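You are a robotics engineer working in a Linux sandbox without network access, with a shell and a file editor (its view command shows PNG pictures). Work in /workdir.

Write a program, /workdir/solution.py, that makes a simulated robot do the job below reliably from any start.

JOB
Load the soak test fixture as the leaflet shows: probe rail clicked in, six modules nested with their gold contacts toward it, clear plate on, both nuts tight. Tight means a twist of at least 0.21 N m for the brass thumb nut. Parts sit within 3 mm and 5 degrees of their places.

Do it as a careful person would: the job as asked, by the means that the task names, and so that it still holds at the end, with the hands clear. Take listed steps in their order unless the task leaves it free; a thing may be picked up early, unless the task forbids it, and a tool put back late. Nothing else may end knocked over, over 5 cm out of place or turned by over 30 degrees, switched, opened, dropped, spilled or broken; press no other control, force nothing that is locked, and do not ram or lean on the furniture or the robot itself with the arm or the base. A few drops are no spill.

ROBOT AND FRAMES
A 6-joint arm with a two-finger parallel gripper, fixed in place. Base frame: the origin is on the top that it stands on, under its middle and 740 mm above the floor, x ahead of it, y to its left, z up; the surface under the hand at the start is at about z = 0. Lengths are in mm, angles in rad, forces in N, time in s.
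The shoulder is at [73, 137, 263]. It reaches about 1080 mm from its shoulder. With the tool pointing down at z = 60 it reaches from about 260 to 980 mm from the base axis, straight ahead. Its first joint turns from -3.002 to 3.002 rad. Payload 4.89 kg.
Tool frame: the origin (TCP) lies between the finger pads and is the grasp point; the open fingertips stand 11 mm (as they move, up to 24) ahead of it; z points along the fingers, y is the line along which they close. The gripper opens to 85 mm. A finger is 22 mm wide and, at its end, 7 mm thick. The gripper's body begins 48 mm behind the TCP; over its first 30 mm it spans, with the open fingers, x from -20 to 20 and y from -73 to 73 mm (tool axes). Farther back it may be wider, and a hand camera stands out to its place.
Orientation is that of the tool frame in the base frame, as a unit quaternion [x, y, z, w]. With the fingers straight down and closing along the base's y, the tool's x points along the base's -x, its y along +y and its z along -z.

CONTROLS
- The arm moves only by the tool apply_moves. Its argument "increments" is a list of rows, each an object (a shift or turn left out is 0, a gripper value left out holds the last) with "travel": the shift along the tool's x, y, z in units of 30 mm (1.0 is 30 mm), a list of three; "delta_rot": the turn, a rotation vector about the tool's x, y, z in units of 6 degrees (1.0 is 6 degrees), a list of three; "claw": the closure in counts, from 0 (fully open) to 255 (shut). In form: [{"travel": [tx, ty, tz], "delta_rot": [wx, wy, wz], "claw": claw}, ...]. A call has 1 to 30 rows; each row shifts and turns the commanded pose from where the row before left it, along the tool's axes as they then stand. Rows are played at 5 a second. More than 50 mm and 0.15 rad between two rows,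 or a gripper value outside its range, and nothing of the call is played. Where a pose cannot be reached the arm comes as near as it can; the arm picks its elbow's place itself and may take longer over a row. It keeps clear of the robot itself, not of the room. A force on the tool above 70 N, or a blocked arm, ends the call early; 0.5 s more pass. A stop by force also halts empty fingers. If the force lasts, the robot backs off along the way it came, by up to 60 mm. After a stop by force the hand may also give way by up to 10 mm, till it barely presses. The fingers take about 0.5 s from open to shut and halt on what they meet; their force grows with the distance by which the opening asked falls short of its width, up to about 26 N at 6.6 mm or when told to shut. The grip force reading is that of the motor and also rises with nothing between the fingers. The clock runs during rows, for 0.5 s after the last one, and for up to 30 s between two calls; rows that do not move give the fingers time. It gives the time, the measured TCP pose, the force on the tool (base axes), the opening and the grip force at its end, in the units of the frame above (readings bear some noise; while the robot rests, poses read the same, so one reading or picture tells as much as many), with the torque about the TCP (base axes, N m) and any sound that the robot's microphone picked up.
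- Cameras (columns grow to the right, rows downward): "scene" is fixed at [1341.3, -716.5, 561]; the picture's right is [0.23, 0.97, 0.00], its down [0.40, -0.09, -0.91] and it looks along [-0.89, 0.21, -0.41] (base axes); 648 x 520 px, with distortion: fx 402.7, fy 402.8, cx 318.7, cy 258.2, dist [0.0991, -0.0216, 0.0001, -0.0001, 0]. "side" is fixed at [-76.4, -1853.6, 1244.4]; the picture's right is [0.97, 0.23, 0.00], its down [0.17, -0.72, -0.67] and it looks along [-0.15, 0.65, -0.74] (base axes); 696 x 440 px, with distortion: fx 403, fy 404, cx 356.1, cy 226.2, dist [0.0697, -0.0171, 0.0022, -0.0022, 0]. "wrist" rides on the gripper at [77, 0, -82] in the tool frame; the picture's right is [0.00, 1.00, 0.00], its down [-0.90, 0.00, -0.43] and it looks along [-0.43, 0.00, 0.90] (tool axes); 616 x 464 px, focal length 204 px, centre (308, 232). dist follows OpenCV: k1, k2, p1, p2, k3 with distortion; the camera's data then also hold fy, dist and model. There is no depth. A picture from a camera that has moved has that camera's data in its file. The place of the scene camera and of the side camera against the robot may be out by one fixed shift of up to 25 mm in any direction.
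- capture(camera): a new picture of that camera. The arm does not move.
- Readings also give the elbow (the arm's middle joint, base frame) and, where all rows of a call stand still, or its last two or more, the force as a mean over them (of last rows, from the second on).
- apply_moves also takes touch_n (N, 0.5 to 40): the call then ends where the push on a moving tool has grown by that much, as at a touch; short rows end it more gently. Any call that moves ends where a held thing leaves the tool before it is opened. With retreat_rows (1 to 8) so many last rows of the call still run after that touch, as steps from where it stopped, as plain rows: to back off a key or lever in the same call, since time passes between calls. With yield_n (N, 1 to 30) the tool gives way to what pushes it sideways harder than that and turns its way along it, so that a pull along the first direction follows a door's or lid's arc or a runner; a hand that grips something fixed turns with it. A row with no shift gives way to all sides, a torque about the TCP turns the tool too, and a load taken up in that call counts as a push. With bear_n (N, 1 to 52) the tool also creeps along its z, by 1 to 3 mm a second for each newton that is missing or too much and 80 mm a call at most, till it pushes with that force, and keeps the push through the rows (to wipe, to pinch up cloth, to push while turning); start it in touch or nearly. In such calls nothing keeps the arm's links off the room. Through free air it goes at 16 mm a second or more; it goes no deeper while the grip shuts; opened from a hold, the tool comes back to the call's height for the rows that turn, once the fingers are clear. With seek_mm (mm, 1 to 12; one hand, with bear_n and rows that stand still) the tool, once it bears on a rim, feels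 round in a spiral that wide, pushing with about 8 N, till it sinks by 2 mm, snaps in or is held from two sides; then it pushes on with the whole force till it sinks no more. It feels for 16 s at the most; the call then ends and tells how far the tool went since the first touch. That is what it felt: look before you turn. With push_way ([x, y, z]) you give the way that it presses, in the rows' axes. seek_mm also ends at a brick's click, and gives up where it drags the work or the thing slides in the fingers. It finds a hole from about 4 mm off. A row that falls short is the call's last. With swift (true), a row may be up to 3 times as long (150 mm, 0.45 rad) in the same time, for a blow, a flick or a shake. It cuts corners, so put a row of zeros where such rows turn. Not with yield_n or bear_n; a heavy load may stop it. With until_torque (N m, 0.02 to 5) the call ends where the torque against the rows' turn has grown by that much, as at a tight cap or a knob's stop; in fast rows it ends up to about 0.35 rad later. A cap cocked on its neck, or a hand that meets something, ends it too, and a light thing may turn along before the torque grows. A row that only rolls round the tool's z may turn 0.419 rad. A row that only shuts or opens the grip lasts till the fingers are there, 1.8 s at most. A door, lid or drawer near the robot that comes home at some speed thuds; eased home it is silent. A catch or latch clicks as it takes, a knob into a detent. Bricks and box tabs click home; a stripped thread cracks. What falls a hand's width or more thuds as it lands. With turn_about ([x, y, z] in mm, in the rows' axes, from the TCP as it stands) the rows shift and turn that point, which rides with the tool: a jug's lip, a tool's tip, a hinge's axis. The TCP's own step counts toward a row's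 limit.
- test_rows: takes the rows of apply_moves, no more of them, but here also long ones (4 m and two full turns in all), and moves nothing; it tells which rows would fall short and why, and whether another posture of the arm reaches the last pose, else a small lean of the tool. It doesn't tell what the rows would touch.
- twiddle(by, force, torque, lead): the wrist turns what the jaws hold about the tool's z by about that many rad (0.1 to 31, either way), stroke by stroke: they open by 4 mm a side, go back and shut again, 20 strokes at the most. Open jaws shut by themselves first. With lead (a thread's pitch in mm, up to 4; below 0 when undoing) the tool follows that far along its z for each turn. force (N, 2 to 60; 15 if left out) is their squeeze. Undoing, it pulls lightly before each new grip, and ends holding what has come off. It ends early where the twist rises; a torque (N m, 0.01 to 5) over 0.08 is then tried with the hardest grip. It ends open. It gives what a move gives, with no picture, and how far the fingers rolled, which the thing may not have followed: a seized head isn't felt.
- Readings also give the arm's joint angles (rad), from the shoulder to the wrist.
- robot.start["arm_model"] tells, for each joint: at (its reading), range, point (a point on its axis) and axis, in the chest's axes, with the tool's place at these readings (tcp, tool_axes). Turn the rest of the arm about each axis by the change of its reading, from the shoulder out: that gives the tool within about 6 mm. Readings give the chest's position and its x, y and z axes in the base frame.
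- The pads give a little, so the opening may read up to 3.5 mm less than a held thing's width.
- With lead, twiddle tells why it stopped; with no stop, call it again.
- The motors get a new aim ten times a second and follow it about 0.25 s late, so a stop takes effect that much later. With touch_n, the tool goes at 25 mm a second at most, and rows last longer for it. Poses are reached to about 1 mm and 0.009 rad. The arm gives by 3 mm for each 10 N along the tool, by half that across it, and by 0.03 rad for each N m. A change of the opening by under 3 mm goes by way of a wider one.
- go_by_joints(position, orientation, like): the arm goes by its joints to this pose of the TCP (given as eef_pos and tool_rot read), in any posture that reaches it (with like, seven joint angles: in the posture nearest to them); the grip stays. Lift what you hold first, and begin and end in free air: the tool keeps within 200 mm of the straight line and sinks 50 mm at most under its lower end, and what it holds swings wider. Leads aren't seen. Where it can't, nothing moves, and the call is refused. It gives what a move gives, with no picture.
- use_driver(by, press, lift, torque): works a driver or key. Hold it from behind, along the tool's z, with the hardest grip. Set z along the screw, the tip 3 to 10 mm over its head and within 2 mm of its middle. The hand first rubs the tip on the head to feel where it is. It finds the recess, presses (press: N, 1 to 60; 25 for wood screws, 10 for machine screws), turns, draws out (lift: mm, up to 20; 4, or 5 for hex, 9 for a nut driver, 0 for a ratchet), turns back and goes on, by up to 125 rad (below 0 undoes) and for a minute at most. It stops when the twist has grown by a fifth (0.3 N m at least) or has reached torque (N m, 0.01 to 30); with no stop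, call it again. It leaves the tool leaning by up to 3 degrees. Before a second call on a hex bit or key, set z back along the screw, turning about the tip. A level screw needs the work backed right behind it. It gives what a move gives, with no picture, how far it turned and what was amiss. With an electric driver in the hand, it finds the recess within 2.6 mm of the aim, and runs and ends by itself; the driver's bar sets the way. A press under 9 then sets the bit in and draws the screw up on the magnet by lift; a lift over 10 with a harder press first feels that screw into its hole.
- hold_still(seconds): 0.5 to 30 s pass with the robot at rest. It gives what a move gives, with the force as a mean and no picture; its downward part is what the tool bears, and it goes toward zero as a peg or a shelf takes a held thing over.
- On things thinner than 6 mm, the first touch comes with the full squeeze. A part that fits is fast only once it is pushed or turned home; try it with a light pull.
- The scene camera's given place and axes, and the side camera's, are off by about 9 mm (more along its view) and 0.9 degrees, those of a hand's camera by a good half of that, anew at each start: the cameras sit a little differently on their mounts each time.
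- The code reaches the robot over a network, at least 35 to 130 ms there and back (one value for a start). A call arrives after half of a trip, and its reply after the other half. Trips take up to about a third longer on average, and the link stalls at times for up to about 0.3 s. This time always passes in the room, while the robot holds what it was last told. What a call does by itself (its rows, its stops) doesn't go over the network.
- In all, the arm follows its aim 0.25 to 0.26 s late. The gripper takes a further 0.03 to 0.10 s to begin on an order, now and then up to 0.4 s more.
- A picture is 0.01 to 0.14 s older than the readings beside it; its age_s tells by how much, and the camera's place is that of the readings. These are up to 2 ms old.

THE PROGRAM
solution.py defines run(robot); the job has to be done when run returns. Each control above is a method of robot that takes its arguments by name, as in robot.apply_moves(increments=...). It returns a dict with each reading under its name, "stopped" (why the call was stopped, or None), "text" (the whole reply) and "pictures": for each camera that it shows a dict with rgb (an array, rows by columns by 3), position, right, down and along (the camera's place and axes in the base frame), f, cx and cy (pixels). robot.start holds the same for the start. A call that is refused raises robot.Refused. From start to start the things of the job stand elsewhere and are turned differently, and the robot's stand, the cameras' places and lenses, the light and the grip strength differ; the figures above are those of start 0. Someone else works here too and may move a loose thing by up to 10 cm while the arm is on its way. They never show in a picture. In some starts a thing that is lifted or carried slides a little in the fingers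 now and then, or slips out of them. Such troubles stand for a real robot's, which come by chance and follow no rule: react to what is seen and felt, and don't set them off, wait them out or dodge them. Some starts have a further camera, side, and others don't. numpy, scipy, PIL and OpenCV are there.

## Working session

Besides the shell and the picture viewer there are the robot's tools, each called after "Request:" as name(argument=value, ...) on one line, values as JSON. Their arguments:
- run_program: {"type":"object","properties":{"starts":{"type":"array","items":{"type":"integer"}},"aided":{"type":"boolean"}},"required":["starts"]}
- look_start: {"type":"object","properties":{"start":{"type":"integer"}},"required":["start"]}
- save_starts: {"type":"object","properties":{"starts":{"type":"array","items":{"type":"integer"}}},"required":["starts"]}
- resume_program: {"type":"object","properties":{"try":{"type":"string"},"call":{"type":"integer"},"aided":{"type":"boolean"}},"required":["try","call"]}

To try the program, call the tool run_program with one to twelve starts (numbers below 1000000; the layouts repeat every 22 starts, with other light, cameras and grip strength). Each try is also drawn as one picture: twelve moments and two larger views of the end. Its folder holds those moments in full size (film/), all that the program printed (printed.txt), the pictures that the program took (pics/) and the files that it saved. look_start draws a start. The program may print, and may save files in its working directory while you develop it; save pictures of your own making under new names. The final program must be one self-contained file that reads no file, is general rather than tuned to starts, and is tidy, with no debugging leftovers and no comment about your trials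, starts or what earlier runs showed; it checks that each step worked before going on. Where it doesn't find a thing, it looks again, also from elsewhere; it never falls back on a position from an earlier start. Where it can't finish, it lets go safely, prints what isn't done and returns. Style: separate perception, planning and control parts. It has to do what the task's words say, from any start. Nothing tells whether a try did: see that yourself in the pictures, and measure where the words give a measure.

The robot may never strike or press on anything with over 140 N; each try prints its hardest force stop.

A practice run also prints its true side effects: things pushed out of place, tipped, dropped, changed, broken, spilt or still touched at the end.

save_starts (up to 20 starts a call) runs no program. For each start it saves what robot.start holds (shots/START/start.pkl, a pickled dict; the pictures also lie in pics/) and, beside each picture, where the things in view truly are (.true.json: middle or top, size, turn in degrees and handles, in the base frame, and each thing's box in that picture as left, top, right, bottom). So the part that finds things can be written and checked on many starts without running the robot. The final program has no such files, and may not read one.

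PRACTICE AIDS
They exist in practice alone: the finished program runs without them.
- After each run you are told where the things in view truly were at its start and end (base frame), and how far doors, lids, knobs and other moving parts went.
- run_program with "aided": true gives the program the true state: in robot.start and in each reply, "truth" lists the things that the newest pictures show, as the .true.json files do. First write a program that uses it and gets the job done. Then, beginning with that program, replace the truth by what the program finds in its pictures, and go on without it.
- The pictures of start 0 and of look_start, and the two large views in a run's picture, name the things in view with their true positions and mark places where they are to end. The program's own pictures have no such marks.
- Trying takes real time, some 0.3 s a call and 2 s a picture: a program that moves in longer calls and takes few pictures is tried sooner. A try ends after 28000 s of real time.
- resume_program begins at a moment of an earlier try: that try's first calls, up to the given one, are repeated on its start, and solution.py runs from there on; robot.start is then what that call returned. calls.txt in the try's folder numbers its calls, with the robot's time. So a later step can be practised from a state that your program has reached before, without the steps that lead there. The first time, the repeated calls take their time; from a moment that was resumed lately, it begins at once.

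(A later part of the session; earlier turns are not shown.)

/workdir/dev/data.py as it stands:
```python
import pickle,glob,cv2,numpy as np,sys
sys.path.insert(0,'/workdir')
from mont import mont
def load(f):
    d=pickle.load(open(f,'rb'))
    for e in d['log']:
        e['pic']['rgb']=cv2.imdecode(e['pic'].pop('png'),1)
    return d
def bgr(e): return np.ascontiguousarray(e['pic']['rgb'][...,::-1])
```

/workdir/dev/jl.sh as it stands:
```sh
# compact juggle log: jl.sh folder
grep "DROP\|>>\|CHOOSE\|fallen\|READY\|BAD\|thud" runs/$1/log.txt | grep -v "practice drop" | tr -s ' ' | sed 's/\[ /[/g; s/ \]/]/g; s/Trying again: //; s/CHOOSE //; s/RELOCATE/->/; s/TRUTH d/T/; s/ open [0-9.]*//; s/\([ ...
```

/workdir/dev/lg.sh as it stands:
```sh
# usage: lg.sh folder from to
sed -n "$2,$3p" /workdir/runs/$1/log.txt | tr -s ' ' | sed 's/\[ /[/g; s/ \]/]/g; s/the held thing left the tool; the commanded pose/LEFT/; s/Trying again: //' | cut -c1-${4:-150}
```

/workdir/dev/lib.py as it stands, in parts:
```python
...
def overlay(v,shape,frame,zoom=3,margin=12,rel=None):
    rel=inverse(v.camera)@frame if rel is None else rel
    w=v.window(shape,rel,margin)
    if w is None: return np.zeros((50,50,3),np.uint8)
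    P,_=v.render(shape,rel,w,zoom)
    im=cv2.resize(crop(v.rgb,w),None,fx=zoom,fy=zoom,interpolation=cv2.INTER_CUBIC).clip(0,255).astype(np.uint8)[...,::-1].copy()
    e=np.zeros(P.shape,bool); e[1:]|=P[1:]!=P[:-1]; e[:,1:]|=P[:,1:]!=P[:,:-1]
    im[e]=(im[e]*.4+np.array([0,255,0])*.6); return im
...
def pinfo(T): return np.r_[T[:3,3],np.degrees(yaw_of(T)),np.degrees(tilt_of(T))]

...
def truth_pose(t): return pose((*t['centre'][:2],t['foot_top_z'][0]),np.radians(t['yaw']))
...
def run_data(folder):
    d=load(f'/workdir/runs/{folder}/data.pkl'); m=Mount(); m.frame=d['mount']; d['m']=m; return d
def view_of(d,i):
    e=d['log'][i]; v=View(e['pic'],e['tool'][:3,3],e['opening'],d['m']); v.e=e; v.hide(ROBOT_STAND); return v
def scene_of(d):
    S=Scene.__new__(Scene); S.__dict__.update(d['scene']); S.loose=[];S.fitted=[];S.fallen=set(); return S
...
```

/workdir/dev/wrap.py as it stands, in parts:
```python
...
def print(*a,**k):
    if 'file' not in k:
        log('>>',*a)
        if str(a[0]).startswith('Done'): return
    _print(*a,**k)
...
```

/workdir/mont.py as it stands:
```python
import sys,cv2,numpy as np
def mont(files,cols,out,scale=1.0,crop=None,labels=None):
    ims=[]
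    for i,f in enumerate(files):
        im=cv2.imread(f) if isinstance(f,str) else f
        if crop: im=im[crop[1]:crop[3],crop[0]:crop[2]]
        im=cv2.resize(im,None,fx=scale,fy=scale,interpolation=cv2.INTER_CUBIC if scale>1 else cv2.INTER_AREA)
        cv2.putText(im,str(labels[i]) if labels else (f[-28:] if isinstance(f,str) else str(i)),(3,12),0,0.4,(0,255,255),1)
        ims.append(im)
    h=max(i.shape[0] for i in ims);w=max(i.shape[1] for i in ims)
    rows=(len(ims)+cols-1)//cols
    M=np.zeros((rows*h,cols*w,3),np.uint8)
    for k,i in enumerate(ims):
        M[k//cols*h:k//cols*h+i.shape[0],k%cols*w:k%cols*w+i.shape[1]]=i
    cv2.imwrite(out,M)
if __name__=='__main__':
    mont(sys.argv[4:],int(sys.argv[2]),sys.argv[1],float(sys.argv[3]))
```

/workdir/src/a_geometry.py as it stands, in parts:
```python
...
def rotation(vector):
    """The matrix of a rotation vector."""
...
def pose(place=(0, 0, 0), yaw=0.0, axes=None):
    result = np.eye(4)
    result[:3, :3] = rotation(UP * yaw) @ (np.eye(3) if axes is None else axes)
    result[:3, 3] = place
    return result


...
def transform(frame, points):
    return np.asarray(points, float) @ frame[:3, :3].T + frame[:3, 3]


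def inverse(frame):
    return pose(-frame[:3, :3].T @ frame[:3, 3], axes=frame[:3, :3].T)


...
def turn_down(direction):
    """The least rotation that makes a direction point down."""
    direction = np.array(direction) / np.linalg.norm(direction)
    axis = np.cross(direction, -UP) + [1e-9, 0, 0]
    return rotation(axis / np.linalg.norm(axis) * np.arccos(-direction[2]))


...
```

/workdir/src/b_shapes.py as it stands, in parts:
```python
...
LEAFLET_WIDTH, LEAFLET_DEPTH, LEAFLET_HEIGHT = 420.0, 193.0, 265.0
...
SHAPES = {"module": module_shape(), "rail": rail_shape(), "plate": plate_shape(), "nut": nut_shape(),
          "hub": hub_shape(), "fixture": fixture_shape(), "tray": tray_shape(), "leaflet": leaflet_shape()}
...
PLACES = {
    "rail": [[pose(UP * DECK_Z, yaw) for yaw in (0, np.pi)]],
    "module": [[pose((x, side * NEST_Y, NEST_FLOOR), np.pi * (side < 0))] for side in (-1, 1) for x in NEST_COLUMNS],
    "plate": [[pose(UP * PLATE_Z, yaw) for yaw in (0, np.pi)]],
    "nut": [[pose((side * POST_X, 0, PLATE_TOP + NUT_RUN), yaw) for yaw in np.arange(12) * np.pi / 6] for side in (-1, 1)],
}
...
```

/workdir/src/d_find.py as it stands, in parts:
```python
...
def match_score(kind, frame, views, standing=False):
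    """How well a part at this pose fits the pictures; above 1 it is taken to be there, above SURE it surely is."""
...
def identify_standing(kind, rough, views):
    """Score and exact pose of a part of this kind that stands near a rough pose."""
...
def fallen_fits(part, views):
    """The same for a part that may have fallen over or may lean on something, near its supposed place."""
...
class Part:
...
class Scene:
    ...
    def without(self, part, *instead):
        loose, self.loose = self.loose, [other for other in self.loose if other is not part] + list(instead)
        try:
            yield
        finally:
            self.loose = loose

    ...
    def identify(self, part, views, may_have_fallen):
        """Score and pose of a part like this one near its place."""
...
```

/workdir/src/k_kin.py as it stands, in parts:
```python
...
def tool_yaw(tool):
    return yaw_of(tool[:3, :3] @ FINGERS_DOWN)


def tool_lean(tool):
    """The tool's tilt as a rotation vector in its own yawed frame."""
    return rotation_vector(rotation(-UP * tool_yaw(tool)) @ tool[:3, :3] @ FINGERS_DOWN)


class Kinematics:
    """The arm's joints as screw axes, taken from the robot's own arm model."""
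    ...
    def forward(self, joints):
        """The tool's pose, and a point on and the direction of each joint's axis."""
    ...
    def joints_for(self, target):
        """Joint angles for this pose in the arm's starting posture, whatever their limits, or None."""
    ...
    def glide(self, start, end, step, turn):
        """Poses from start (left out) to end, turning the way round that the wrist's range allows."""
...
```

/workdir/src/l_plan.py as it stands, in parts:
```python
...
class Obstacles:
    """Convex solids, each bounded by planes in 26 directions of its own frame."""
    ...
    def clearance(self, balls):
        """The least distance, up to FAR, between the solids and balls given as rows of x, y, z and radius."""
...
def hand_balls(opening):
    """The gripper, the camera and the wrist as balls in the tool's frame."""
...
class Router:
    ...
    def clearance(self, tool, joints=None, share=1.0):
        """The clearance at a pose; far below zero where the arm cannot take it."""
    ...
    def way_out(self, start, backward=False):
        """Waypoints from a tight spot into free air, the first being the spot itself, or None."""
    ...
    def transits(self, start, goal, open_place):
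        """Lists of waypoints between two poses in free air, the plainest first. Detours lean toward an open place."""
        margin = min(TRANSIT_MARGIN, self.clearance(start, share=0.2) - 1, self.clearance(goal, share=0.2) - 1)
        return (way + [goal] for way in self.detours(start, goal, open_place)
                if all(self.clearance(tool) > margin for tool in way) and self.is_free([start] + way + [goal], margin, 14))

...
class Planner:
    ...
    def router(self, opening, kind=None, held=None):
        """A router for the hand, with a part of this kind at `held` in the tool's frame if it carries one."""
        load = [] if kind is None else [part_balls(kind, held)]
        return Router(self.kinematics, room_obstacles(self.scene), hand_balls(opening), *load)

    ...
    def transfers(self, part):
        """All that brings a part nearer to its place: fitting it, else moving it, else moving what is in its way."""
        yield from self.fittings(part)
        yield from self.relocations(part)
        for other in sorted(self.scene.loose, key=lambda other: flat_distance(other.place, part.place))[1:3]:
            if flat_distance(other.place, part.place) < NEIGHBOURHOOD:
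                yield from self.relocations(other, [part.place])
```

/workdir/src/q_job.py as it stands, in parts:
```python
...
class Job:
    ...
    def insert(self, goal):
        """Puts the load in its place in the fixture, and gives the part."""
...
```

Request:
run_program(starts=[43,102,103,104,105,106,108,109,111,112,117,121], aided=true)

```text
start 43: the program ran to its end; ended at 1260 s after 608 calls; force stops 0; side effects: none; picture: runs/035_start43/film.png
truly, at the start (base frame, mm): silver sensor module middle [558.0, -343.0, 14.0], turned -169.0 degrees; silver sensor module middle [832.0, -201.0, 14.0], turned -3.0 degrees; silver sensor module middle [656.0, -442.0, 14.0], turned 2.0 degrees; silver sensor module middle [469.0, -407.0, 14.0], turned -123.0 degrees; silver sensor module middle [649.0, -116.0, 14.0], turned -57.0 degrees; silver sensor module middle [341.0, -433.0, 14.0], turned -18.0 degrees; clear hold-down plate middle [81.0, -287.0, 19.0], turned 178.0 degrees; white probe rail middle [109.0, -392.0, 13.0], turned -178.0 degrees; brass thumb nut middle [443.0, -143.0, 7.0], turned 79.0 degrees; brass thumb nut middle [499.0, -118.0, 7.0], turned 16.0 degrees; leaflet middle [380.0, -579.0, 133.0], turned 180.0 degrees; pink antistatic tray middle [717.0, -302.0, 5.0], turned 180.0 degrees
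truly, at the end (base frame, mm): silver sensor module middle [440.0, -318.0, 30.0], turned -180.0 degrees; silver sensor module middle [440.0, -232.0, 30.0], turned 0.0 degrees; silver sensor module middle [380.0, -233.0, 30.0], turned 0.0 degrees; silver sensor module middle [320.0, -317.0, 30.0], turned 180.0 degrees; silver sensor module middle [320.0, -233.0, 30.0], turned 0.0 degrees; silver sensor module middle [380.0, -318.0, 30.0], turned -180.0 degrees; clear hold-down plate middle [379.0, -275.0, 63.0], turned 180.0 degrees; white probe rail middle [380.0, -275.0, 27.0], turned 180.0 degrees; brass thumb nut middle [264.0, -275.0, 65.0], turned 55.0 degrees; brass thumb nut middle [496.0, -275.0, 65.0], turned -17.0 degrees; leaflet middle [380.0, -579.0, 133.0], turned 180.0 degrees; pink antistatic tray middle [717.0, -302.0, 5.0], turned 180.0 degrees
Trying again: the rail has been moved.

start 102: the program ran to its end; ended at 1039 s after 471 calls; force stops 0; side effects: none; picture: runs/035_start102/film.png
truly, at the start (base frame, mm): silver sensor module middle [928.0, -403.0, 14.0], turned -171.0 degrees; silver sensor module middle [583.0, -436.0, 14.0], turned -24.0 degrees; silver sensor module middle [473.0, -426.0, 14.0], turned 117.0 degrees; silver sensor module middle [663.0, -223.0, 14.0], turned 123.0 degrees; silver sensor module middle [794.0, -436.0, 14.0], turned -52.0 degrees; silver sensor module middle [770.0, -306.0, 18.0], turned -32.0 degrees; clear hold-down plate middle [151.0, -338.0, 19.0], turned 86.0 degrees; white probe rail middle [367.0, -120.0, 13.0], turned -153.0 degrees; brass thumb nut middle [532.0, -79.0, 7.0], turned 92.0 degrees; brass thumb nut middle [724.0, -143.0, 7.0], turned 153.0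 degrees
truly, at the end (base frame, mm): silver sensor module middle [540.0, -232.0, 30.0], turned 0.0 degrees; silver sensor module middle [540.0, -317.0, 30.0], turned -180.0 degrees; silver sensor module middle [420.0, -318.0, 30.0], turned 180.0 degrees; silver sensor module middle [480.0, -318.0, 30.0], turned -180.0 degrees; silver sensor module middle [481.0, -232.0, 30.0], turned 0.0 degrees; silver sensor module middle [420.0, -233.0, 30.0], turned 0.0 degrees; clear hold-down plate middle [480.0, -274.0, 63.0], turned 0.0 degrees; white probe rail middle [480.0, -275.0, 27.0], turned -180.0 degrees; brass thumb nut middle [364.0, -275.0, 65.0], turned 70.0 degrees; brass thumb nut middle [596.0, -275.0, 65.0], turned 139.0 degrees; leaflet middle [484.0, -580.0, 133.0], turned 179.0 degrees; pink antistatic tray middle [765.0, -330.0, 5.0], turned -180.0 degrees

start 103: the program ran to its end; ended at 1117 s after 479 calls; force stops 0; side effects: none; picture: runs/035_start103/film.png
truly, at the start (base frame, mm): silver sensor module middle [926.0, 413.0, 14.0], turned 119.0 degrees; silver sensor module middle [703.0, 189.0, 14.0], turned -20.0 degrees; silver sensor module middle [651.0, 66.0, 14.0], turned 26.0 degrees; silver sensor module middle [754.0, 293.0, 18.0], turned -167.0 degrees; silver sensor module middle [705.0, 100.0, 14.0], turned -164.0 degrees; silver sensor module middle [455.0, 265.0, 14.0], turned 33.0 degrees; clear hold-down plate middle [282.0, -39.0, 19.0], turned -121.0 degrees; white probe rail middle [462.0, -126.0, 13.0], turned 52.0 degrees; brass thumb nut middle [592.0, 336.0, 7.0], turned 69.0 degrees; brass thumb nut middle [638.0, 373.0, 7.0], turned 73.0 degrees; leaflet middle [737.0, -83.0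, 133.0], turned -135.0 degrees
truly, at the end (base frame, mm): silver sensor module middle [546.0, 217.0, 30.0], turned 45.0 degrees; silver sensor module middle [607.0, 157.0, 30.0], turned -135.0 degrees; silver sensor module middle [522.0, 72.0, 30.0], turned -135.0 degrees; silver sensor module middle [503.0, 175.0, 30.0], turned 45.0 degrees; silver sensor module middle [461.0, 132.0, 30.0], turned 45.0 degrees; silver sensor module middle [564.0, 114.0, 30.0], turned -135.0 degrees; clear hold-down plate middle [533.0, 145.0, 63.0], turned -135.0 degrees; white probe rail middle [534.0, 145.0, 27.0], turned 45.0 degrees; brass thumb nut middle [452.0, 63.0, 65.0], turned 39.0 degrees; brass thumb nut middle [616.0, 227.0, 65.0], turned 38.0 degrees; leaflet middle [737.0, -83.0, 133.0], turned -135.0 degrees; pink antistatic tray middle [774.0, 308.0, 5.0], turned -135.0 degrees
Trying again: the module has been moved.

start 104: the program ran to its end; ended at 1183 s after 551 calls; force stops 0; side effects: none; picture: runs/035_start104/film.png
truly, at the start (base frame, mm): silver sensor module middle [714.0, -436.0, 14.0], turned 137.0 degrees; silver sensor module middle [512.0, -26.0, 14.0], turned 151.0 degrees; silver sensor module middle [360.0, -376.0, 14.0], turned -69.0 degrees; silver sensor module middle [584.0, -404.0, 14.0], turned -153.0 degrees; silver sensor module middle [831.0, -360.0, 18.0], turned 132.0 degrees; silver sensor module middle [466.0, -435.0, 14.0], turned -85.0 degrees; clear hold-down plate middle [169.0, -305.0, 19.0], turned -158.0 degrees; white probe rail middle [295.0, -448.0, 13.0], turned -179.0 degrees; brass thumb nut middle [662.0, -33.0, 7.0], turned 42.0 degrees; brass thumb nut middle [712.0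, -88.0, 7.0], turned -138.0 degrees
truly, at the end (base frame, mm): silver sensor module middle [420.0, -232.0, 30.0], turned 0.0 degrees; silver sensor module middle [540.0, -318.0, 30.0], turned -180.0 degrees; silver sensor module middle [541.0, -233.0, 30.0], turned 0.0 degrees; silver sensor module middle [480.0, -317.0, 30.0], turned 180.0 degrees; silver sensor module middle [480.0, -233.0, 30.0], turned 0.0 degrees; silver sensor module middle [420.0, -317.0, 30.0], turned 180.0 degrees; clear hold-down plate middle [480.0, -276.0, 63.0], turned -180.0 degrees; white probe rail middle [480.0, -275.0, 27.0], turned 180.0 degrees; brass thumb nut middle [596.0, -275.0, 65.0], turned 11.0 degrees; brass thumb nut middle [364.0, -275.0, 65.0], turned -174.0 degrees; leaflet middle [480.0, -579.0, 133.0], turned -180.0 degrees; pink antistatic tray middle [777.0, -316.0, 5.0], turned 178.0 degrees
Trying again: the fingers missed the module.

start 105: the program ran to its end; ended at 1037 s after 488 calls; force stops 0; side effects: none; picture: runs/035_start105/film.png
truly, at the start (base frame, mm): silver sensor module middle [832.0, 221.0, 14.0], turned -44.0 degrees; silver sensor module middle [638.0, 87.0, 14.0], turned -6.0 degrees; silver sensor module middle [873.0, -60.0, 14.0], turned -40.0 degrees; silver sensor module middle [754.0, 219.0, 14.0], turned -2.0 degrees; silver sensor module middle [602.0, -18.0, 14.0], turned -39.0 degrees; silver sensor module middle [456.0, 258.0, 14.0], turned -29.0 degrees; clear hold-down plate middle [286.0, 248.0, 19.0], turned -113.0 degrees; white probe rail middle [311.0, -6.0, 13.0], turned 168.0 degrees; brass thumb nut middle [538.0, -13.0, 7.0], turned -31.0 degrees; brass thumb nut middle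 [713.0, 290.0, 7.0], turned -83.0 degrees
truly, at the end (base frame, mm): silver sensor module middle [420.0, 167.0, 30.0], turned 0.0 degrees; silver sensor module middle [540.0, 167.0, 30.0], turned 0.0 degrees; silver sensor module middle [480.0, 167.0, 30.0], turned 1.0 degrees; silver sensor module middle [540.0, 82.0, 30.0], turned 180.0 degrees; silver sensor module middle [480.0, 83.0, 30.0], turned -180.0 degrees; silver sensor module middle [420.0, 83.0, 30.0], turned -180.0 degrees; clear hold-down plate middle [479.0, 124.0, 63.0], turned 180.0 degrees; white probe rail middle [480.0, 125.0, 27.0], turned 180.0 degrees; brass thumb nut middle [364.0, 125.0, 65.0], turned -56.0 degrees; brass thumb nut middle [596.0, 125.0, 65.0], turned -117.0 degrees; leaflet middle [476.0, -173.0, 133.0], turned 177.0 degrees; pink antistatic tray middle [765.0, 70.0, 5.0], turned 180.0 degrees

start 106: the program ran to its end; ended at 1098 s after 485 calls; force stops 1, the hardest at 70 N; side effects: none; picture: runs/035_start106/film.png
truly, at the start (base frame, mm): silver sensor module middle [723.0, -366.0, 18.0], turned -162.0 degrees; silver sensor module middle [777.0, -448.0, 14.0], turned 79.0 degrees; silver sensor module middle [359.0, -413.0, 14.0], turned 45.0 degrees; silver sensor module middle [851.0, -483.0, 14.0], turned 159.0 degrees; silver sensor module middle [826.0, -154.0, 14.0], turned 170.0 degrees; silver sensor module middle [468.0, -419.0, 14.0], turned 160.0 degrees; clear hold-down plate middle [169.0, -261.0, 19.0], turned 173.0 degrees; white probe rail middle [189.0, -404.0, 13.0], turned 179.0 degrees; brass thumb nut middle [753.0, -191.0, 7.0], turned -34.0 degrees; brass thumb nut middle [481.0, -113.0, 7.0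], turned -150.0 degrees; leaflet middle [439.0, -574.0, 133.0], turned -178.0 degrees
truly, at the end (base frame, mm): silver sensor module middle [420.0, -233.0, 30.0], turned 1.0 degrees; silver sensor module middle [540.0, -318.0, 30.0], turned 180.0 degrees; silver sensor module middle [480.0, -318.0, 30.0], turned -180.0 degrees; silver sensor module middle [480.0, -233.0, 30.0], turned 0.0 degrees; silver sensor module middle [541.0, -232.0, 30.0], turned 0.0 degrees; silver sensor module middle [420.0, -318.0, 30.0], turned -180.0 degrees; clear hold-down plate middle [480.0, -275.0, 63.0], turned -180.0 degrees; white probe rail middle [480.0, -275.0, 27.0], turned -180.0 degrees; brass thumb nut middle [596.0, -275.0, 65.0], turned -46.0 degrees; brass thumb nut middle [364.0, -275.0, 65.0], turned -177.0 degrees; leaflet middle [439.0, -574.0, 133.0], turned -178.0 degrees; pink antistatic tray middle [760.0, -329.0, 5.0], turned -179.0 degrees
Trying again: the module has been moved.

start 108: the program ran to its end; ended at 1133 s after 484 calls; force stops 0; side effects: none; picture: runs/035_start108/film.png
truly, at the start (base frame, mm): silver sensor module middle [891.0, 174.0, 14.0], turned -7.0 degrees; silver sensor module middle [812.0, 305.0, 18.0], turned 110.0 degrees; silver sensor module middle [798.0, 169.0, 14.0], turned -14.0 degrees; silver sensor module middle [674.0, 107.0, 14.0], turned 63.0 degrees; silver sensor module middle [604.0, 449.0, 14.0], turned -24.0 degrees; silver sensor module middle [526.0, 376.0, 14.0], turned 70.0 degrees; clear hold-down plate middle [309.0, -188.0, 19.0], turned -142.0 degrees; white probe rail middle [576.0, -1.0, 13.0], turned -122.0 degrees; brass thumb nut middle [315.0, 174.0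, 7.0], turned -166.0 degrees; brass thumb nut middle [536.0, 277.0, 7.0], turned 44.0 degrees; pink antistatic tray middle [739.0, 272.0, 5.0], turned -135.0 degrees; leaflet middle [728.0, -99.0, 133.0], turned -136.0 degrees
truly, at the end (base frame, mm): silver sensor module middle [511.0, 183.0, 30.0], turned 45.0 degrees; silver sensor module middle [468.0, 140.0, 30.0], turned 45.0 degrees; silver sensor module middle [571.0, 122.0, 30.0], turned -135.0 degrees; silver sensor module middle [486.0, 37.0, 30.0], turned -135.0 degrees; silver sensor module middle [426.0, 98.0, 30.0], turned 45.0 degrees; silver sensor module middle [529.0, 79.0, 30.0], turned -135.0 degrees; clear hold-down plate middle [499.0, 111.0, 63.0], turned -135.0 degrees; white probe rail middle [499.0, 110.0, 27.0], turned -135.0 degrees; brass thumb nut middle [581.0, 192.0, 65.0], turned 159.0 degrees; brass thumb nut middle [416.0, 28.0, 65.0], turned 17.0 degrees; leaflet middle [728.0, -99.0, 133.0], turned -136.0 degrees; pink antistatic tray middle [739.0, 272.0, 5.0], turned -135.0 degrees

start 109: the program ran to its end; ended at 1163 s after 523 calls; force stops 0; side effects: none; picture: runs/035_start109/film.png
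truly, at the start (base frame, mm): silver sensor module middle [558.0, -343.0, 14.0], turned -169.0 degrees; silver sensor module middle [832.0, -201.0, 14.0], turned -3.0 degrees; silver sensor module middle [656.0, -442.0, 14.0], turned 2.0 degrees; silver sensor module middle [469.0, -407.0, 14.0], turned -123.0 degrees; silver sensor module middle [649.0, -116.0, 14.0], turned -57.0 degrees; silver sensor module middle [341.0, -433.0, 14.0], turned -18.0 degrees; clear hold-down plate middle [81.0, -287.0, 19.0], turned 178.0 degrees; white probe rail middle [109.0, -392.0, 13.0], turned -178.0 degrees; brass thumb nut middle [443.0, -143.0, 7.0], turned 79.0 degrees; brass thumb nut middle [499.0, -118.0, 7.0], turned 16.0 degrees; leaflet middle [380.0, -579.0, 133.0], turned 180.0 degrees; pink antistatic tray middle [717.0, -302.0, 5.0], turned 180.0 degrees
truly, at the end (base frame, mm): silver sensor module middle [440.0, -317.0, 30.0], turned -180.0 degrees; silver sensor module middle [440.0, -232.0, 30.0], turned 0.0 degrees; silver sensor module middle [380.0, -233.0, 30.0], turned 0.0 degrees; silver sensor module middle [320.0, -318.0, 30.0], turned 180.0 degrees; silver sensor module middle [320.0, -232.0, 30.0], turned -1.0 degrees; silver sensor module middle [380.0, -317.0, 30.0], turned 180.0 degrees; clear hold-down plate middle [381.0, -275.0, 63.0], turned 180.0 degrees; white probe rail middle [380.0, -275.0, 27.0], turned 180.0 degrees; brass thumb nut middle [264.0, -275.0, 65.0], turned 64.0 degrees; brass thumb nut middle [496.0, -275.0, 65.0], turned -5.0 degrees; leaflet middle [380.0, -579.0, 133.0], turned 180.0 degrees; pink antistatic tray middle [717.0, -302.0, 5.0], turned 180.0 degrees

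start 111: the program ran to its end; ended at 1081 s after 474 calls; force stops 0; side effects: none; picture: runs/035_start111/film.png
truly, at the start (base frame, mm): silver sensor module middle [844.0, -385.0, 18.0], turned -128.0 degrees; silver sensor module middle [660.0, -118.0, 14.0], turned 54.0 degrees; silver sensor module middle [791.0, -116.0, 14.0], turned -135.0 degrees; silver sensor module middle [580.0, -107.0, 14.0], turned -128.0 degrees; silver sensor module middle [941.0, -386.0, 14.0], turned -140.0 degrees; silver sensor module middle [537.0, -444.0, 14.0], turned 33.0 degrees; clear hold-down plate middle [135.0, -271.0, 19.0], turned 179.0 degrees; white probe rail middle [307.0, -394.0, 13.0], turned -14.0 degrees; brass thumb nut middle [456.0, -170.0, 7.0], turned 27.0 degrees; brass thumb nut middle [520.0, -377.0, 7.0], turned 117.0 degrees
truly, at the end (base frame, mm): silver sensor module middle [480.0, -232.0, 30.0], turned -1.0 degrees; silver sensor module middle [540.0, -317.0, 30.0], turned -180.0 degrees; silver sensor module middle [420.0, -233.0, 30.0], turned -1.0 degrees; silver sensor module middle [480.0, -318.0, 30.0], turned -180.0 degrees; silver sensor module middle [540.0, -233.0, 30.0], turned 0.0 degrees; silver sensor module middle [421.0, -318.0, 30.0], turned -180.0 degrees; clear hold-down plate middle [479.0, -275.0, 63.0], turned 180.0 degrees; white probe rail middle [480.0, -275.0, 27.0], turned 0.0 degrees; brass thumb nut middle [364.0, -275.0, 65.0], turned 10.0 degrees; brass thumb nut middle [596.0, -275.0, 65.0], turned 84.0 degrees; leaflet middle [505.0, -583.0, 133.0], turned 180.0 degrees; pink antistatic tray middle [803.0, -339.0, 5.0], turned -175.0 degrees

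start 112: the program ran to its end; ended at 1386 s after 635 calls; force stops 1, the hardest at 70 N; side effects: none; picture: runs/035_start112/film.png
truly, at the start (base frame, mm): silver sensor module middle [686.0, -440.0, 14.0], turned -23.0 degrees; silver sensor module middle [602.0, -94.0, 14.0], turned -66.0 degrees; silver sensor module middle [964.0, -290.0, 14.0], turned 40.0 degrees; silver sensor module middle [726.0, -120.0, 14.0], turned -3.0 degrees; silver sensor module middle [801.0, -372.0, 18.0], turned 144.0 degrees; silver sensor module middle [673.0, -331.0, 18.0], turned -179.0 degrees; clear hold-down plate middle [130.0, -267.0, 19.0], turned 175.0 degrees; white probe rail middle [169.0, -387.0, 13.0], turned -177.0 degrees; brass thumb nut middle [541.0, -110.0, 7.0], turned 2.0 degrees; brass thumb nut middle [755.0, -470.0, 7.0], turned 53.0 degrees; leaflet middle [480.0, -579.0, 133.0], turned 180.0 degrees; pink antistatic tray middle [765.0, -330.0, 5.0], turned 180.0 degrees
truly, at the end (base frame, mm): silver sensor module middle [540.0, -318.0, 30.0], turned 180.0 degrees; silver sensor module middle [480.0, -318.0, 30.0], turned -180.0 degrees; silver sensor module middle [540.0, -233.0, 30.0], turned 0.0 degrees; silver sensor module middle [420.0, -233.0, 30.0], turned 1.0 degrees; silver sensor module middle [480.0, -233.0, 30.0], turned 1.0 degrees; silver sensor module middle [420.0, -317.0, 30.0], turned -180.0 degrees; clear hold-down plate middle [479.0, -275.0, 63.0], turned -180.0 degrees; white probe rail middle [480.0, -275.0, 27.0], turned 180.0 degrees; brass thumb nut middle [364.0, -275.0, 65.0], turned 141.0 degrees; brass thumb nut middle [596.0, -275.0, 65.0], turned 22.0 degrees; leaflet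 middle [479.0, -586.0, 133.0], turned -179.0 degrees; pink antistatic tray middle [765.0, -330.0, 5.0], turned -180.0 degrees
Trying again: the part slipped out of the fingers.
Trying again: the part slipped out of the fingers.

start 117: the program ran to its end; ended at 1100 s after 489 calls; force stops 0; side effects: none; picture: runs/035_start117/film.png
truly, at the start (base frame, mm): silver sensor module middle [781.0, 12.0, 18.0], turned 126.0 degrees; silver sensor module middle [922.0, -38.0, 14.0], turned 68.0 degrees; silver sensor module middle [673.0, 188.0, 14.0], turned -69.0 degrees; silver sensor module middle [757.0, -114.0, 14.0], turned 119.0 degrees; silver sensor module middle [563.0, 347.0, 14.0], turned 83.0 degrees; silver sensor module middle [758.0, 185.0, 14.0], turned 114.0 degrees; clear hold-down plate middle [227.0, 240.0, 19.0], turned -164.0 degrees; white probe rail middle [186.0, -99.0, 13.0], turned -97.0 degrees; brass thumb nut middle [588.0, -25.0, 7.0], turned 65.0 degrees; brass thumb nut middle [776.0, 257.0, 7.0], turned 80.0 degrees; leaflet middle [489.0, -167.0, 133.0], turned 177.0 degrees
truly, at the end (base frame, mm): silver sensor module middle [539.0, 168.0, 30.0], turned 0.0 degrees; silver sensor module middle [480.0, 168.0, 30.0], turned 0.0 degrees; silver sensor module middle [420.0, 83.0, 30.0], turned 180.0 degrees; silver sensor module middle [420.0, 168.0, 30.0], turned 0.0 degrees; silver sensor module middle [480.0, 82.0, 30.0], turned -180.0 degrees; silver sensor module middle [540.0, 82.0, 30.0], turned 180.0 degrees; clear hold-down plate middle [480.0, 126.0, 63.0], turned 180.0 degrees; white probe rail middle [480.0, 125.0, 27.0], turned 0.0 degrees; brass thumb nut middle [364.0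, 125.0, 65.0], turned 40.0 degrees; brass thumb nut middle [596.0, 125.0, 65.0], turned 59.0 degrees; leaflet middle [489.0, -167.0, 133.0], turned 177.0 degrees; pink antistatic tray middle [767.0, 62.0, 5.0], turned -178.0 degrees

start 121: the program ran to its end; ended at 1236 s after 578 calls; force stops 0; side effects: none; picture: runs/035_start121/film.png
truly, at the start (base frame, mm): silver sensor module middle [742.0, -506.0, 14.0], turned -80.0 degrees; silver sensor module middle [901.0, -157.0, 14.0], turned 71.0 degrees; silver sensor module middle [794.0, -358.0, 18.0], turned -118.0 degrees; silver sensor module middle [537.0, -56.0, 14.0], turned 18.0 degrees; silver sensor module middle [801.0, -159.0, 14.0], turned -48.0 degrees; silver sensor module middle [534.0, -412.0, 14.0], turned -53.0 degrees; clear hold-down plate middle [149.0, -258.0, 19.0], turned -176.0 degrees; white probe rail middle [222.0, -381.0, 13.0], turned 12.0 degrees; brass thumb nut middle [413.0, -415.0, 7.0], turned -72.0 degrees; brass thumb nut middle [493.0, -150.0, 7.0], turned 104.0 degrees; leaflet middle [481.0, -573.0, 133.0], turned -177.0 degrees
truly, at the end (base frame, mm): silver sensor module middle [540.0, -318.0, 30.0], turned 180.0 degrees; silver sensor module middle [480.0, -232.0, 30.0], turned 0.0 degrees; silver sensor module middle [420.0, -232.0, 30.0], turned 0.0 degrees; silver sensor module middle [540.0, -232.0, 30.0], turned 0.0 degrees; silver sensor module middle [480.0, -317.0, 30.0], turned 180.0 degrees; silver sensor module middle [420.0, -318.0, 30.0], turned 180.0 degrees; clear hold-down plate middle [480.0, -275.0, 63.0], turned -180.0 degrees; white probe rail middle [480.0, -275.0, 27.0], turned 0.0 degrees; brass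 thumb nut middle [596.0, -275.0, 65.0], turned -93.0 degrees; brass thumb nut middle [364.0, -275.0, 65.0], turned 71.0 degrees; leaflet middle [481.0, -573.0, 133.0], turned -177.0 degrees; pink antistatic tray middle [765.0, -330.0, 5.0], turned -180.0 degrees
Trying again: the part slipped out of the fingers.
```

```bash
cd /workdir; for s in 106 112; do echo == $s; grep -n "force\|70 N\|blocked" runs/035_start$s/log.txt | head; grep -n -i "70 N\|above 70\|force stop" runs/035_start$s/calls.txt | head -3; done; bash dev/jl.sh 035_start112 | grep -v Done | head -30; grep -h "seek went\|seat False\|confirm False\|cannot follow" runs/035_*/log.txt | cut -d']' -f2 | cut -c1-16 | sort | uniq -c | sort -rn | head -8
```

```text
== 106
7:[132|20]    ! the force on the tool changed by as much as was  snap  [510.3, -274.6, 49.8] 24.2  
79:[799|89]    ! the force on the tool passed its limit at 70 N (   [364.4, -274.6, 87.2] 28.2  1.047
== 112
7:[130|20]    ! the force on the tool changed by as much as was  snap  [448.6, -274.9, 51.2] 24.2  
111:[1119|117]    ! the force on the tool passed its limit at 70 N (   [363.8, -275.4, 85.0] 28.0  11.345
[99|18] rail [168 -386 0 2 0] final lean [0 0] T[-0 0 0] tilt 0
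[159|26] module [673 -331 4 -179 0] final lean [0 0] T[0 -0 0] tilt 0
[216|34] module [601 -94 0 -66 0] final lean [0 0] T[-0 -0 0] tilt 0
[289|42] module [686 -440 0 -23 0] final lean [0 0] T[0 -0 0] tilt 0
[352|50] module [726 -119 0 -3 0] final lean [0 0] T[0 -0 0] tilt 0
[413|58] module [800 -372 4 143 0] final lean [0 0] T[-0 -0 0] tilt 0
[494|66] module [964 -290 0 40 0] final lean [-0 -15] T[0 -0 0] tilt 0
[597|80] plate [130 -267 0 -5 0] final lean [-0 45] T[0 -0 3] tilt 0
[669|88] nut [541 -109 0 1 0] final lean [0 0] T[0 0 0] tilt 0
[682|89] >> the part slipped out of the fingers.
[697|92] fallen [92 212 12 39 175] T[0 0 -1] tilt 180 missing 0
[730|98] nut [572 -63 12 14 174] -> [327 -423 14 -75 90] lean [-0 65] T[0 -0 -1] tilt 180
[796|103] nut [336 -421 12 105 89] -> [289 -387 3 112 26] lean [-0 29] T[0 0 -1] tilt 90
[858|106] nut [287 -386 -0 -103 12] -> [289 -390 0 -58 0] lean [-0 2] T[0 -1 -0] tilt 0
[879|106] >> the part slipped out of the fingers.
[897|109] fallen [-185 -109 0 -7 0] T[-0 0 0] tilt 0 missing 0
[920|115] nut [293 -383 0 -9 0] final lean [0 0] T[-0 0 0] tilt 0
[1159|123] nut [755 -470 0 9 0] final lean [0 0] T[0 -0 0] tilt 0
    137     cannot follo
      7    seek went [ 0
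      5    seek went [-1
      5    seek went [-0
      3    seek went [ -
      2    seek went [ 1
      2    seek went [  
      1    seek went [ 2
```

```bash
cd /workdir; bash dev/lg.sh 035_start106 70 100 170; bash dev/lg.sh 035_start112 104 135 170; grep -n "twiddle" runs/035_start106/calls.txt | head -8 | cut -c1-260
```

```text
[649|85] >> Done: clear plate.
[655|87] CHOOSE nut [481.1 -113.1 0. 1.5 0.] final lean [0. 0.] open 48.0 TRUTH d[0.1 -0.1 0.] dyaw 0.0 tilt 0
[659|88] hover shows 1.00 sup 0.69 [0. -0.4 -4.] 
[665|88] grip 28.1 30.8 F [-0.1 -0.1 0.2] 
[672|89] held change [-0.4 0. 0.3] [0. 1.4 -0.] o 28.1 TRUTH d[0.4 -0.3 0.2] dyaw -0.0 tilt 1
[682|89] push 6 went -6.7 True F [0.1 0.3 0.9]
[682|89] seat True [0.5 0.2 0.5 -0.1 0.1 0.1]
[731|89] tw 15 0.3 (False, 14.992) z 88.3 [0. 0. 0.]
[788|89] tw 15 0.3 (False, 14.992) z 87.8 [0.2 -0.3 0.1]
[799|89] ! the force on the tool passed its limit at 70 N ( [364.4, -274.6, 87.2] 28.2 1.047
[799|89] tw 11.5 0.3 (False, 1.047) z 87.2 [1.3 1.2 0.5]
[834|89] ! the twist at the wrist rose to the torque asked [363.3, -274.2, 84.9] 42.4 7.138
[834|89] tw 10.4 0.3 (True, 7.138) z 84.9 [0.1 -0.1 0.1]
[860|89] ! the twist at the wrist rose to the torque asked [364.1, -274.9, 85.0] 41.4 1.536
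[860|89] tw 3 0.25 (True, 1.536) z 85.0 [-0. 0.1 0.]
[882|93] confirm True sup 0.71 [-0.7 -0.2 -0.7 -2.4 -0.1 -3.7] goal TRUTH d[0.3 -0.3 0.] dyaw -0.0 tilt 0
[882|93] >> Done: thumb nut 1.
[889|95] CHOOSE nut [753.4 -191.2 0. -12.9 0.] final lean [0. 0.] open 48.0 TRUTH d[0.4 -0.2 0.] dyaw 0.0 tilt 0
[894|96] hover shows 1.00 sup 0.74 [0.3 -0. -0.1] 
[900|96] grip 27.5 30.8 F [0.2 0.3 0.5] 
[907|97] held change [-0.4 0. -0.1] [0. 1.7 0.] o 27.5 TRUTH d[1.1 0.1 -0.2] dyaw 0.0 tilt 1
[911|97] push 6 went -6.6 True F [0.1 -0.4 -0.4]
[911|97] seat True [0.4 0.1 0.4 -0.2 0.1 -0.]
[962|97] tw 15 0.3 (False, 14.992) z 88.5 [0. 0.2 0.1]
[1019|97] tw 15 0.3 (False, 14.992) z 87.8 [0. 0.2 -0.1]
[1063|97] ! the twist at the wrist rose to the torque asked [596.1, -274.9, 86.2] 41.1 7.924
[1063|97] tw 11.5 0.3 (True, 7.924) z 86.2 [0. -0.2 0.3]
[1074|97] ! the twist at the wrist rose to the torque asked [595.9, -274.7, 86.2] 41.6 0.017
[1074|97] tw 3 0.25 (True, 0.017) z 86.2 [0.3 0.3 0.1]
[1096|101] confirm True sup 0.69 [0.7 0.1 -0.5 -0.4 2. -0.4] goal TRUTH d[0.3 0.2 0.] dyaw -0.0 tilt 0
[1096|101] >> Done: thumb nut 2.
[927|116] hover shows 1.00 sup 0.76 [0.3 -0.5 -2.5] 
[932|116] grip 27.7 24.7 F [-0.3 -0.2 -0.2] 
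[939|117] held change [-0.4 0. -0.3] [-0. 1.1 0.] o 27.7 TRUTH d[0.5 -0.8 0.] dyaw -0.0 tilt 2
[946|117] push 6 went -6.8 True F [0.4 -0.2 0.7]
[946|117] seat True [0.2 0.2 0.8 0. -0. -0.]
[995|117] tw 15 0.3 (False, 14.992) z 88.5 [-0.2 0.1 0.]
[1055|117] tw 15 0.3 (False, 14.992) z 87.3 [-0.1 0.1 -0.1]
[1119|117] ! the force on the tool passed its limit at 70 N ( [363.8, -275.4, 85.0] 28.0 11.345
[1119|117] tw 11.5 0.3 (False, 11.345) z 85.0 [-0.9 -1.7 -3.2]
[1131|117] ! the twist at the wrist rose to the torque asked [363.7, -275.2, 85.5] 42.8 0.367
[1131|117] tw 3 0.25 (True, 0.367) z 85.5 [0.1 -0. -0.2]
[1147|121] confirm True sup 0.69 [-0.4 -0.1 -0.3 -0.8 0.6 1.2] goal TRUTH d[-0.3 0.3 0.] dyaw 0.0 tilt 0
[1147|121] >> Done: thumb nut 1.
[1159|123] CHOOSE nut [755.5 -470.5 0. 9. 0.] final lean [0. 0.] open 48.0 TRUTH d[0.5 -0.5 0.] dyaw -0.0 tilt 0
[1170|124] hover shows 1.00 sup 0.70 [0. -0.3 0.4] 
[1176|124] grip 27.4 24.8 F [-0.3 -0.1 0.1] 
[1184|125] held change [-0.1 -0. 0.9] [-0. 0.9 0.] o 27.4 TRUTH d[0.5 -0. 0.6] dyaw -0.0 tilt 0
[1190|125] push 6 went -6.5 True F [-0.3 0.3 0.2]
[1190|125] seat True [0.2 0.8 1.3 0.2 -0.3 -0.]
[1248|125] tw 15 0.3 (False, 14.992) z 91.0 [0.1 0.1 0.1]
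[1298|125] tw 15 0.3 (False, 14.992) z 88.2 [0.1 -0.3 0.1]
[1357|125] tw 11.5 0.3 (False, 11.484) z 86.8 [-0.1 -0.1 0.]
[1370|125] ! the twist at the wrist rose to the torque asked [595.3, -274.9, 86.9] 42.3 0.384
[1370|125] tw 3 0.25 (True, 0.384) z 86.9 [-0.2 0.1 -0.1]
[1383|129] confirm True sup 0.72 [1.2 0.3 -0.5 0.7 1.7 7.] goal TRUTH d[-0.3 -0.6 0.] dyaw -0.0 tilt 0
[1383|129] >> Done: thumb nut 2.
[1386|130] cpu 155.742805623
419:419 731.1 s twiddle
421:421 788.1 s twiddle
422:422 798.8 s twiddle
423:423 834.3 s twiddle
425:425 860.5 s twiddle
463:463 961.6 s twiddle
465:465 1019.3 s twiddle
466:466 1063.3 s twiddle
```

```bash
cd /workdir; export OMP_NUM_THREADS=1; cat > tmp/lf.py <<'E'
import sys; sys.path.insert(0,'/workdir/dev')
from lib import *
d=run_data(sys.argv[1]); prev=None
print(pinfo(d['scene']['leaflet']))
for i,e in enumerate(d['log']):
    for t in e['truth']:
        if 'leaflet' in t['name']:
            c=(t['centre'],t['yaw'])
            if c!=prev: print(i,round(e['t']),e['tag'],c,e['tool'][:3,3],'last seen',last if prev else '')
            prev=c; last=(i,round(e['t']))
E
python tmp/lf.py 035_start112
```

```text
[ 476.51 -483.14    0.      0.18    0.  ]
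0 8 ['survey', 'look_round'] ([480.0, -579.0, 133.0], 180.0) [ 469.3 -370.8  457.6] last seen 
103 839 ['measure_load'] ([479.0, -586.0, 133.0], -179.0) [ 281.2 -382.2   51.5] last seen (102, 796)
```

```bash
cd /workdir; grep -h "passed its limit" runs/0[23]*/log.txt | wc -l; grep -H "passed its limit" runs/0[23]*/log.txt | sed 's/runs.//; s/.log.txt//; s/the force on the tool passed its limit//' | tr -s ' ' | cut -c1-100; grep -h " tw " runs/0[23]*/log.txt | wc -l; export OMP_NUM_THREADS=1; cat > tmp/lf2.py <<'E'
import sys; sys.path.insert(0,'/workdir/dev')
from lib import *
d=run_data('035_start112'); S=scene_of(d); K=Kinematics(d['start']); P=Planner(K,S)
V=[view_of(d,i) for i in range(99,103)]
S.fallen={'nut'}
p=Part('nut',pose((336,-421,12),np.radians(105))@pose(axes=turn_down((-1,0,0))))
s,fr=S.identify(Part('nut',pose((331,-422,7))),V,True); p=Part('nut',fr); print(s,pinfo(fr)); S.loose=[p]; S.fitted=[Part('plate',S.fixture@PLACES['plate'][0][0])]
T=next(P.transfers(p)); print(pinfo(T.goal),T.opening)
face=pose(axes=rotation([np.arctan2(LEAFLET_DEPTH,LEAFLET_HEIGHT),0,0]))
O=Obstacles([(S.leaflet@face,transform(inverse(face),SHAPES['leaflet'].hull),0.0)])
def show(tag,tool):
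    j=K.joints_for(tool); _,pts,ax=K.forward(j); B=hand_balls(48); B=np.c_[transform(tool,B[:,:3]),B[:,3]]
    c=[O.clearance(b[None]) for b in B]; i=int(np.argmin(c))
    arm=np.r_[np.linspace(pts[2],pts[3],7),[pts[3]+45*ax[3],pts[4]]]
    print(tag,tool[:3,3],np.degrees(tool_lean(tool)),round(np.degrees(tool_yaw(tool))),'hand',round(c[i]),hand_balls(48)[i],'arm',[round(O.clearance(np.r_[a,56][None])) for a in arm][-4:])
for w in T.way_in: show('in',w)
show('prev',d['log'][102]['tool']); show('next',d['log'][103]['tool'])
R=P.router(T.opening); w=next(R.transits(d['log'][102]['tool'],T.way_in[0],S.fixture[:3,3])); print(len(w))
with S.without(p):
    R=P.router(28,'nut',inverse(T.grasp.holding)); up=R.way_out(T.way_in[-1]); dn=R.way_out(d['log'][103]['tool']); w=next(R.transits(up[-1],dn[-1],S.fixture[:3,3]))
for a,b in zip([up[-1]]+w,w):
    for t in K.glide(a,b,60,.5): show('carry',t)
E
python tmp/lf2.py
```

```text
6
030_start55:[755|73] ! at 70 N ( [364.1, -274.7, 82.3] 26.9 15.708
030_start55:[768|73] ! at 70 N ( [362.8, -273.9, 82.0] 27.1 3.142
030_start55:[776|73] ! at 70 N ( [363.1, -273.7, 81.9] 27.1 0.297
030_start55:[783|73] ! at 70 N ( [363.0, -273.6, 81.8] 26.7 0.017
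035_start106:[799|89] ! at 70 N ( [364.4, -274.6, 87.2] 28.2 1.047
035_start112:[1119|117] ! at 70 N ( [363.8, -275.4, 85.0] 28.0 11.345
298
1.4108771 [ 335.97 -421.45   13.18  105.77   89.61]
[ 287.35 -387.96    3.6   157.75   26.57] 48.0
in [ 351.3  -475.71   93.89] [-0.   29.61  0.  ] -74 hand 33 [   0.    0. -105.   42.] arm [40, 40, 40, 40]
in [ 351.3  -475.71   84.89] [-0.   29.61  0.  ] -74 hand 28 [   0.    0. -105.   42.] arm [40, 40, 40, 40]
in [ 342.57 -444.81   28.38] [-0.   29.61  0.  ] -74 hand 19 [   0.    0. -105.   42.] arm [40, 40, 40, 40]
prev [ 363.8 -305.2  103.4] [ 0.09 -0.07  0.  ] 74 hand 40 [-11.    24.    21.23   0.  ] arm [40, 40, 40, 40]
next [ 281.2 -382.2   51.5] [ 14.04 -36.28  -0.  ] -74 hand 40 [-11.    24.    21.23   0.  ] arm [40, 40, 40, 40]
1
carry [ 322.11 -423.94  100.62] [4.68 7.64 0.  ] -74 hand 40 [-11.    24.    21.23   0.  ] arm [40, 40, 40, 40]
carry [ 301.66 -403.07  103.05] [  9.36 -14.32  -0.  ] -74 hand 40 [-11.    24.    21.23   0.  ] arm [40, 40, 40, 40]
carry [ 281.2  -382.2   105.48] [ 14.04 -36.28  -0.  ] -74 hand 40 [-11.    24.    21.23   0.  ] arm [40, 40, 40, 40]
```

```bash
cd /workdir; export OMP_NUM_THREADS=1; cat > tmp/n5.py <<'E'
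import sys; sys.path.insert(0,'/workdir/dev')
from lib import *
d=run_data('035_start112'); S=scene_of(d); S.fallen={'nut'}
V=[view_of(d,i) for i in (104,105)]; t=[t for t in V[0].e['truth'] if 'nut' in t['name'] and t['centre'][0]<400][0]; print(t['centre'],t['tilt'],[v.e['tag'] for v in V])
p=Part('nut',pose((289,-388,0),1))
s,f=identify_standing('nut',p.frame,V); print(s,pinfo(f),match_score('nut',truth_pose(t),V))
F=fallen_fits(p,V); print([(round(float(s),2),pinfo(f).round(1).tolist()) for s,f in F[:3]])
mont([overlay(v,SHAPES['nut'],fr,6,8) for v in V for fr in (f,F[0][1])],4,'tmp/a.png')
E
python tmp/n5.py
```

```text
[288.0, -383.0, 7.0] 0 [['inspect'], ['inspect']]
1.3842206 [ 288.43 -383.16    0.     52.46    0.  ] 1.3589733
[(1.54, [286.9, -385.6, -0.3, -123.3, 12.1]), (1.53, [287.0, -385.9, -0.2, -118.3, 12.8]), (1.51, [286.7, -385.6, -0.2, -125.3, 12.5])]
```

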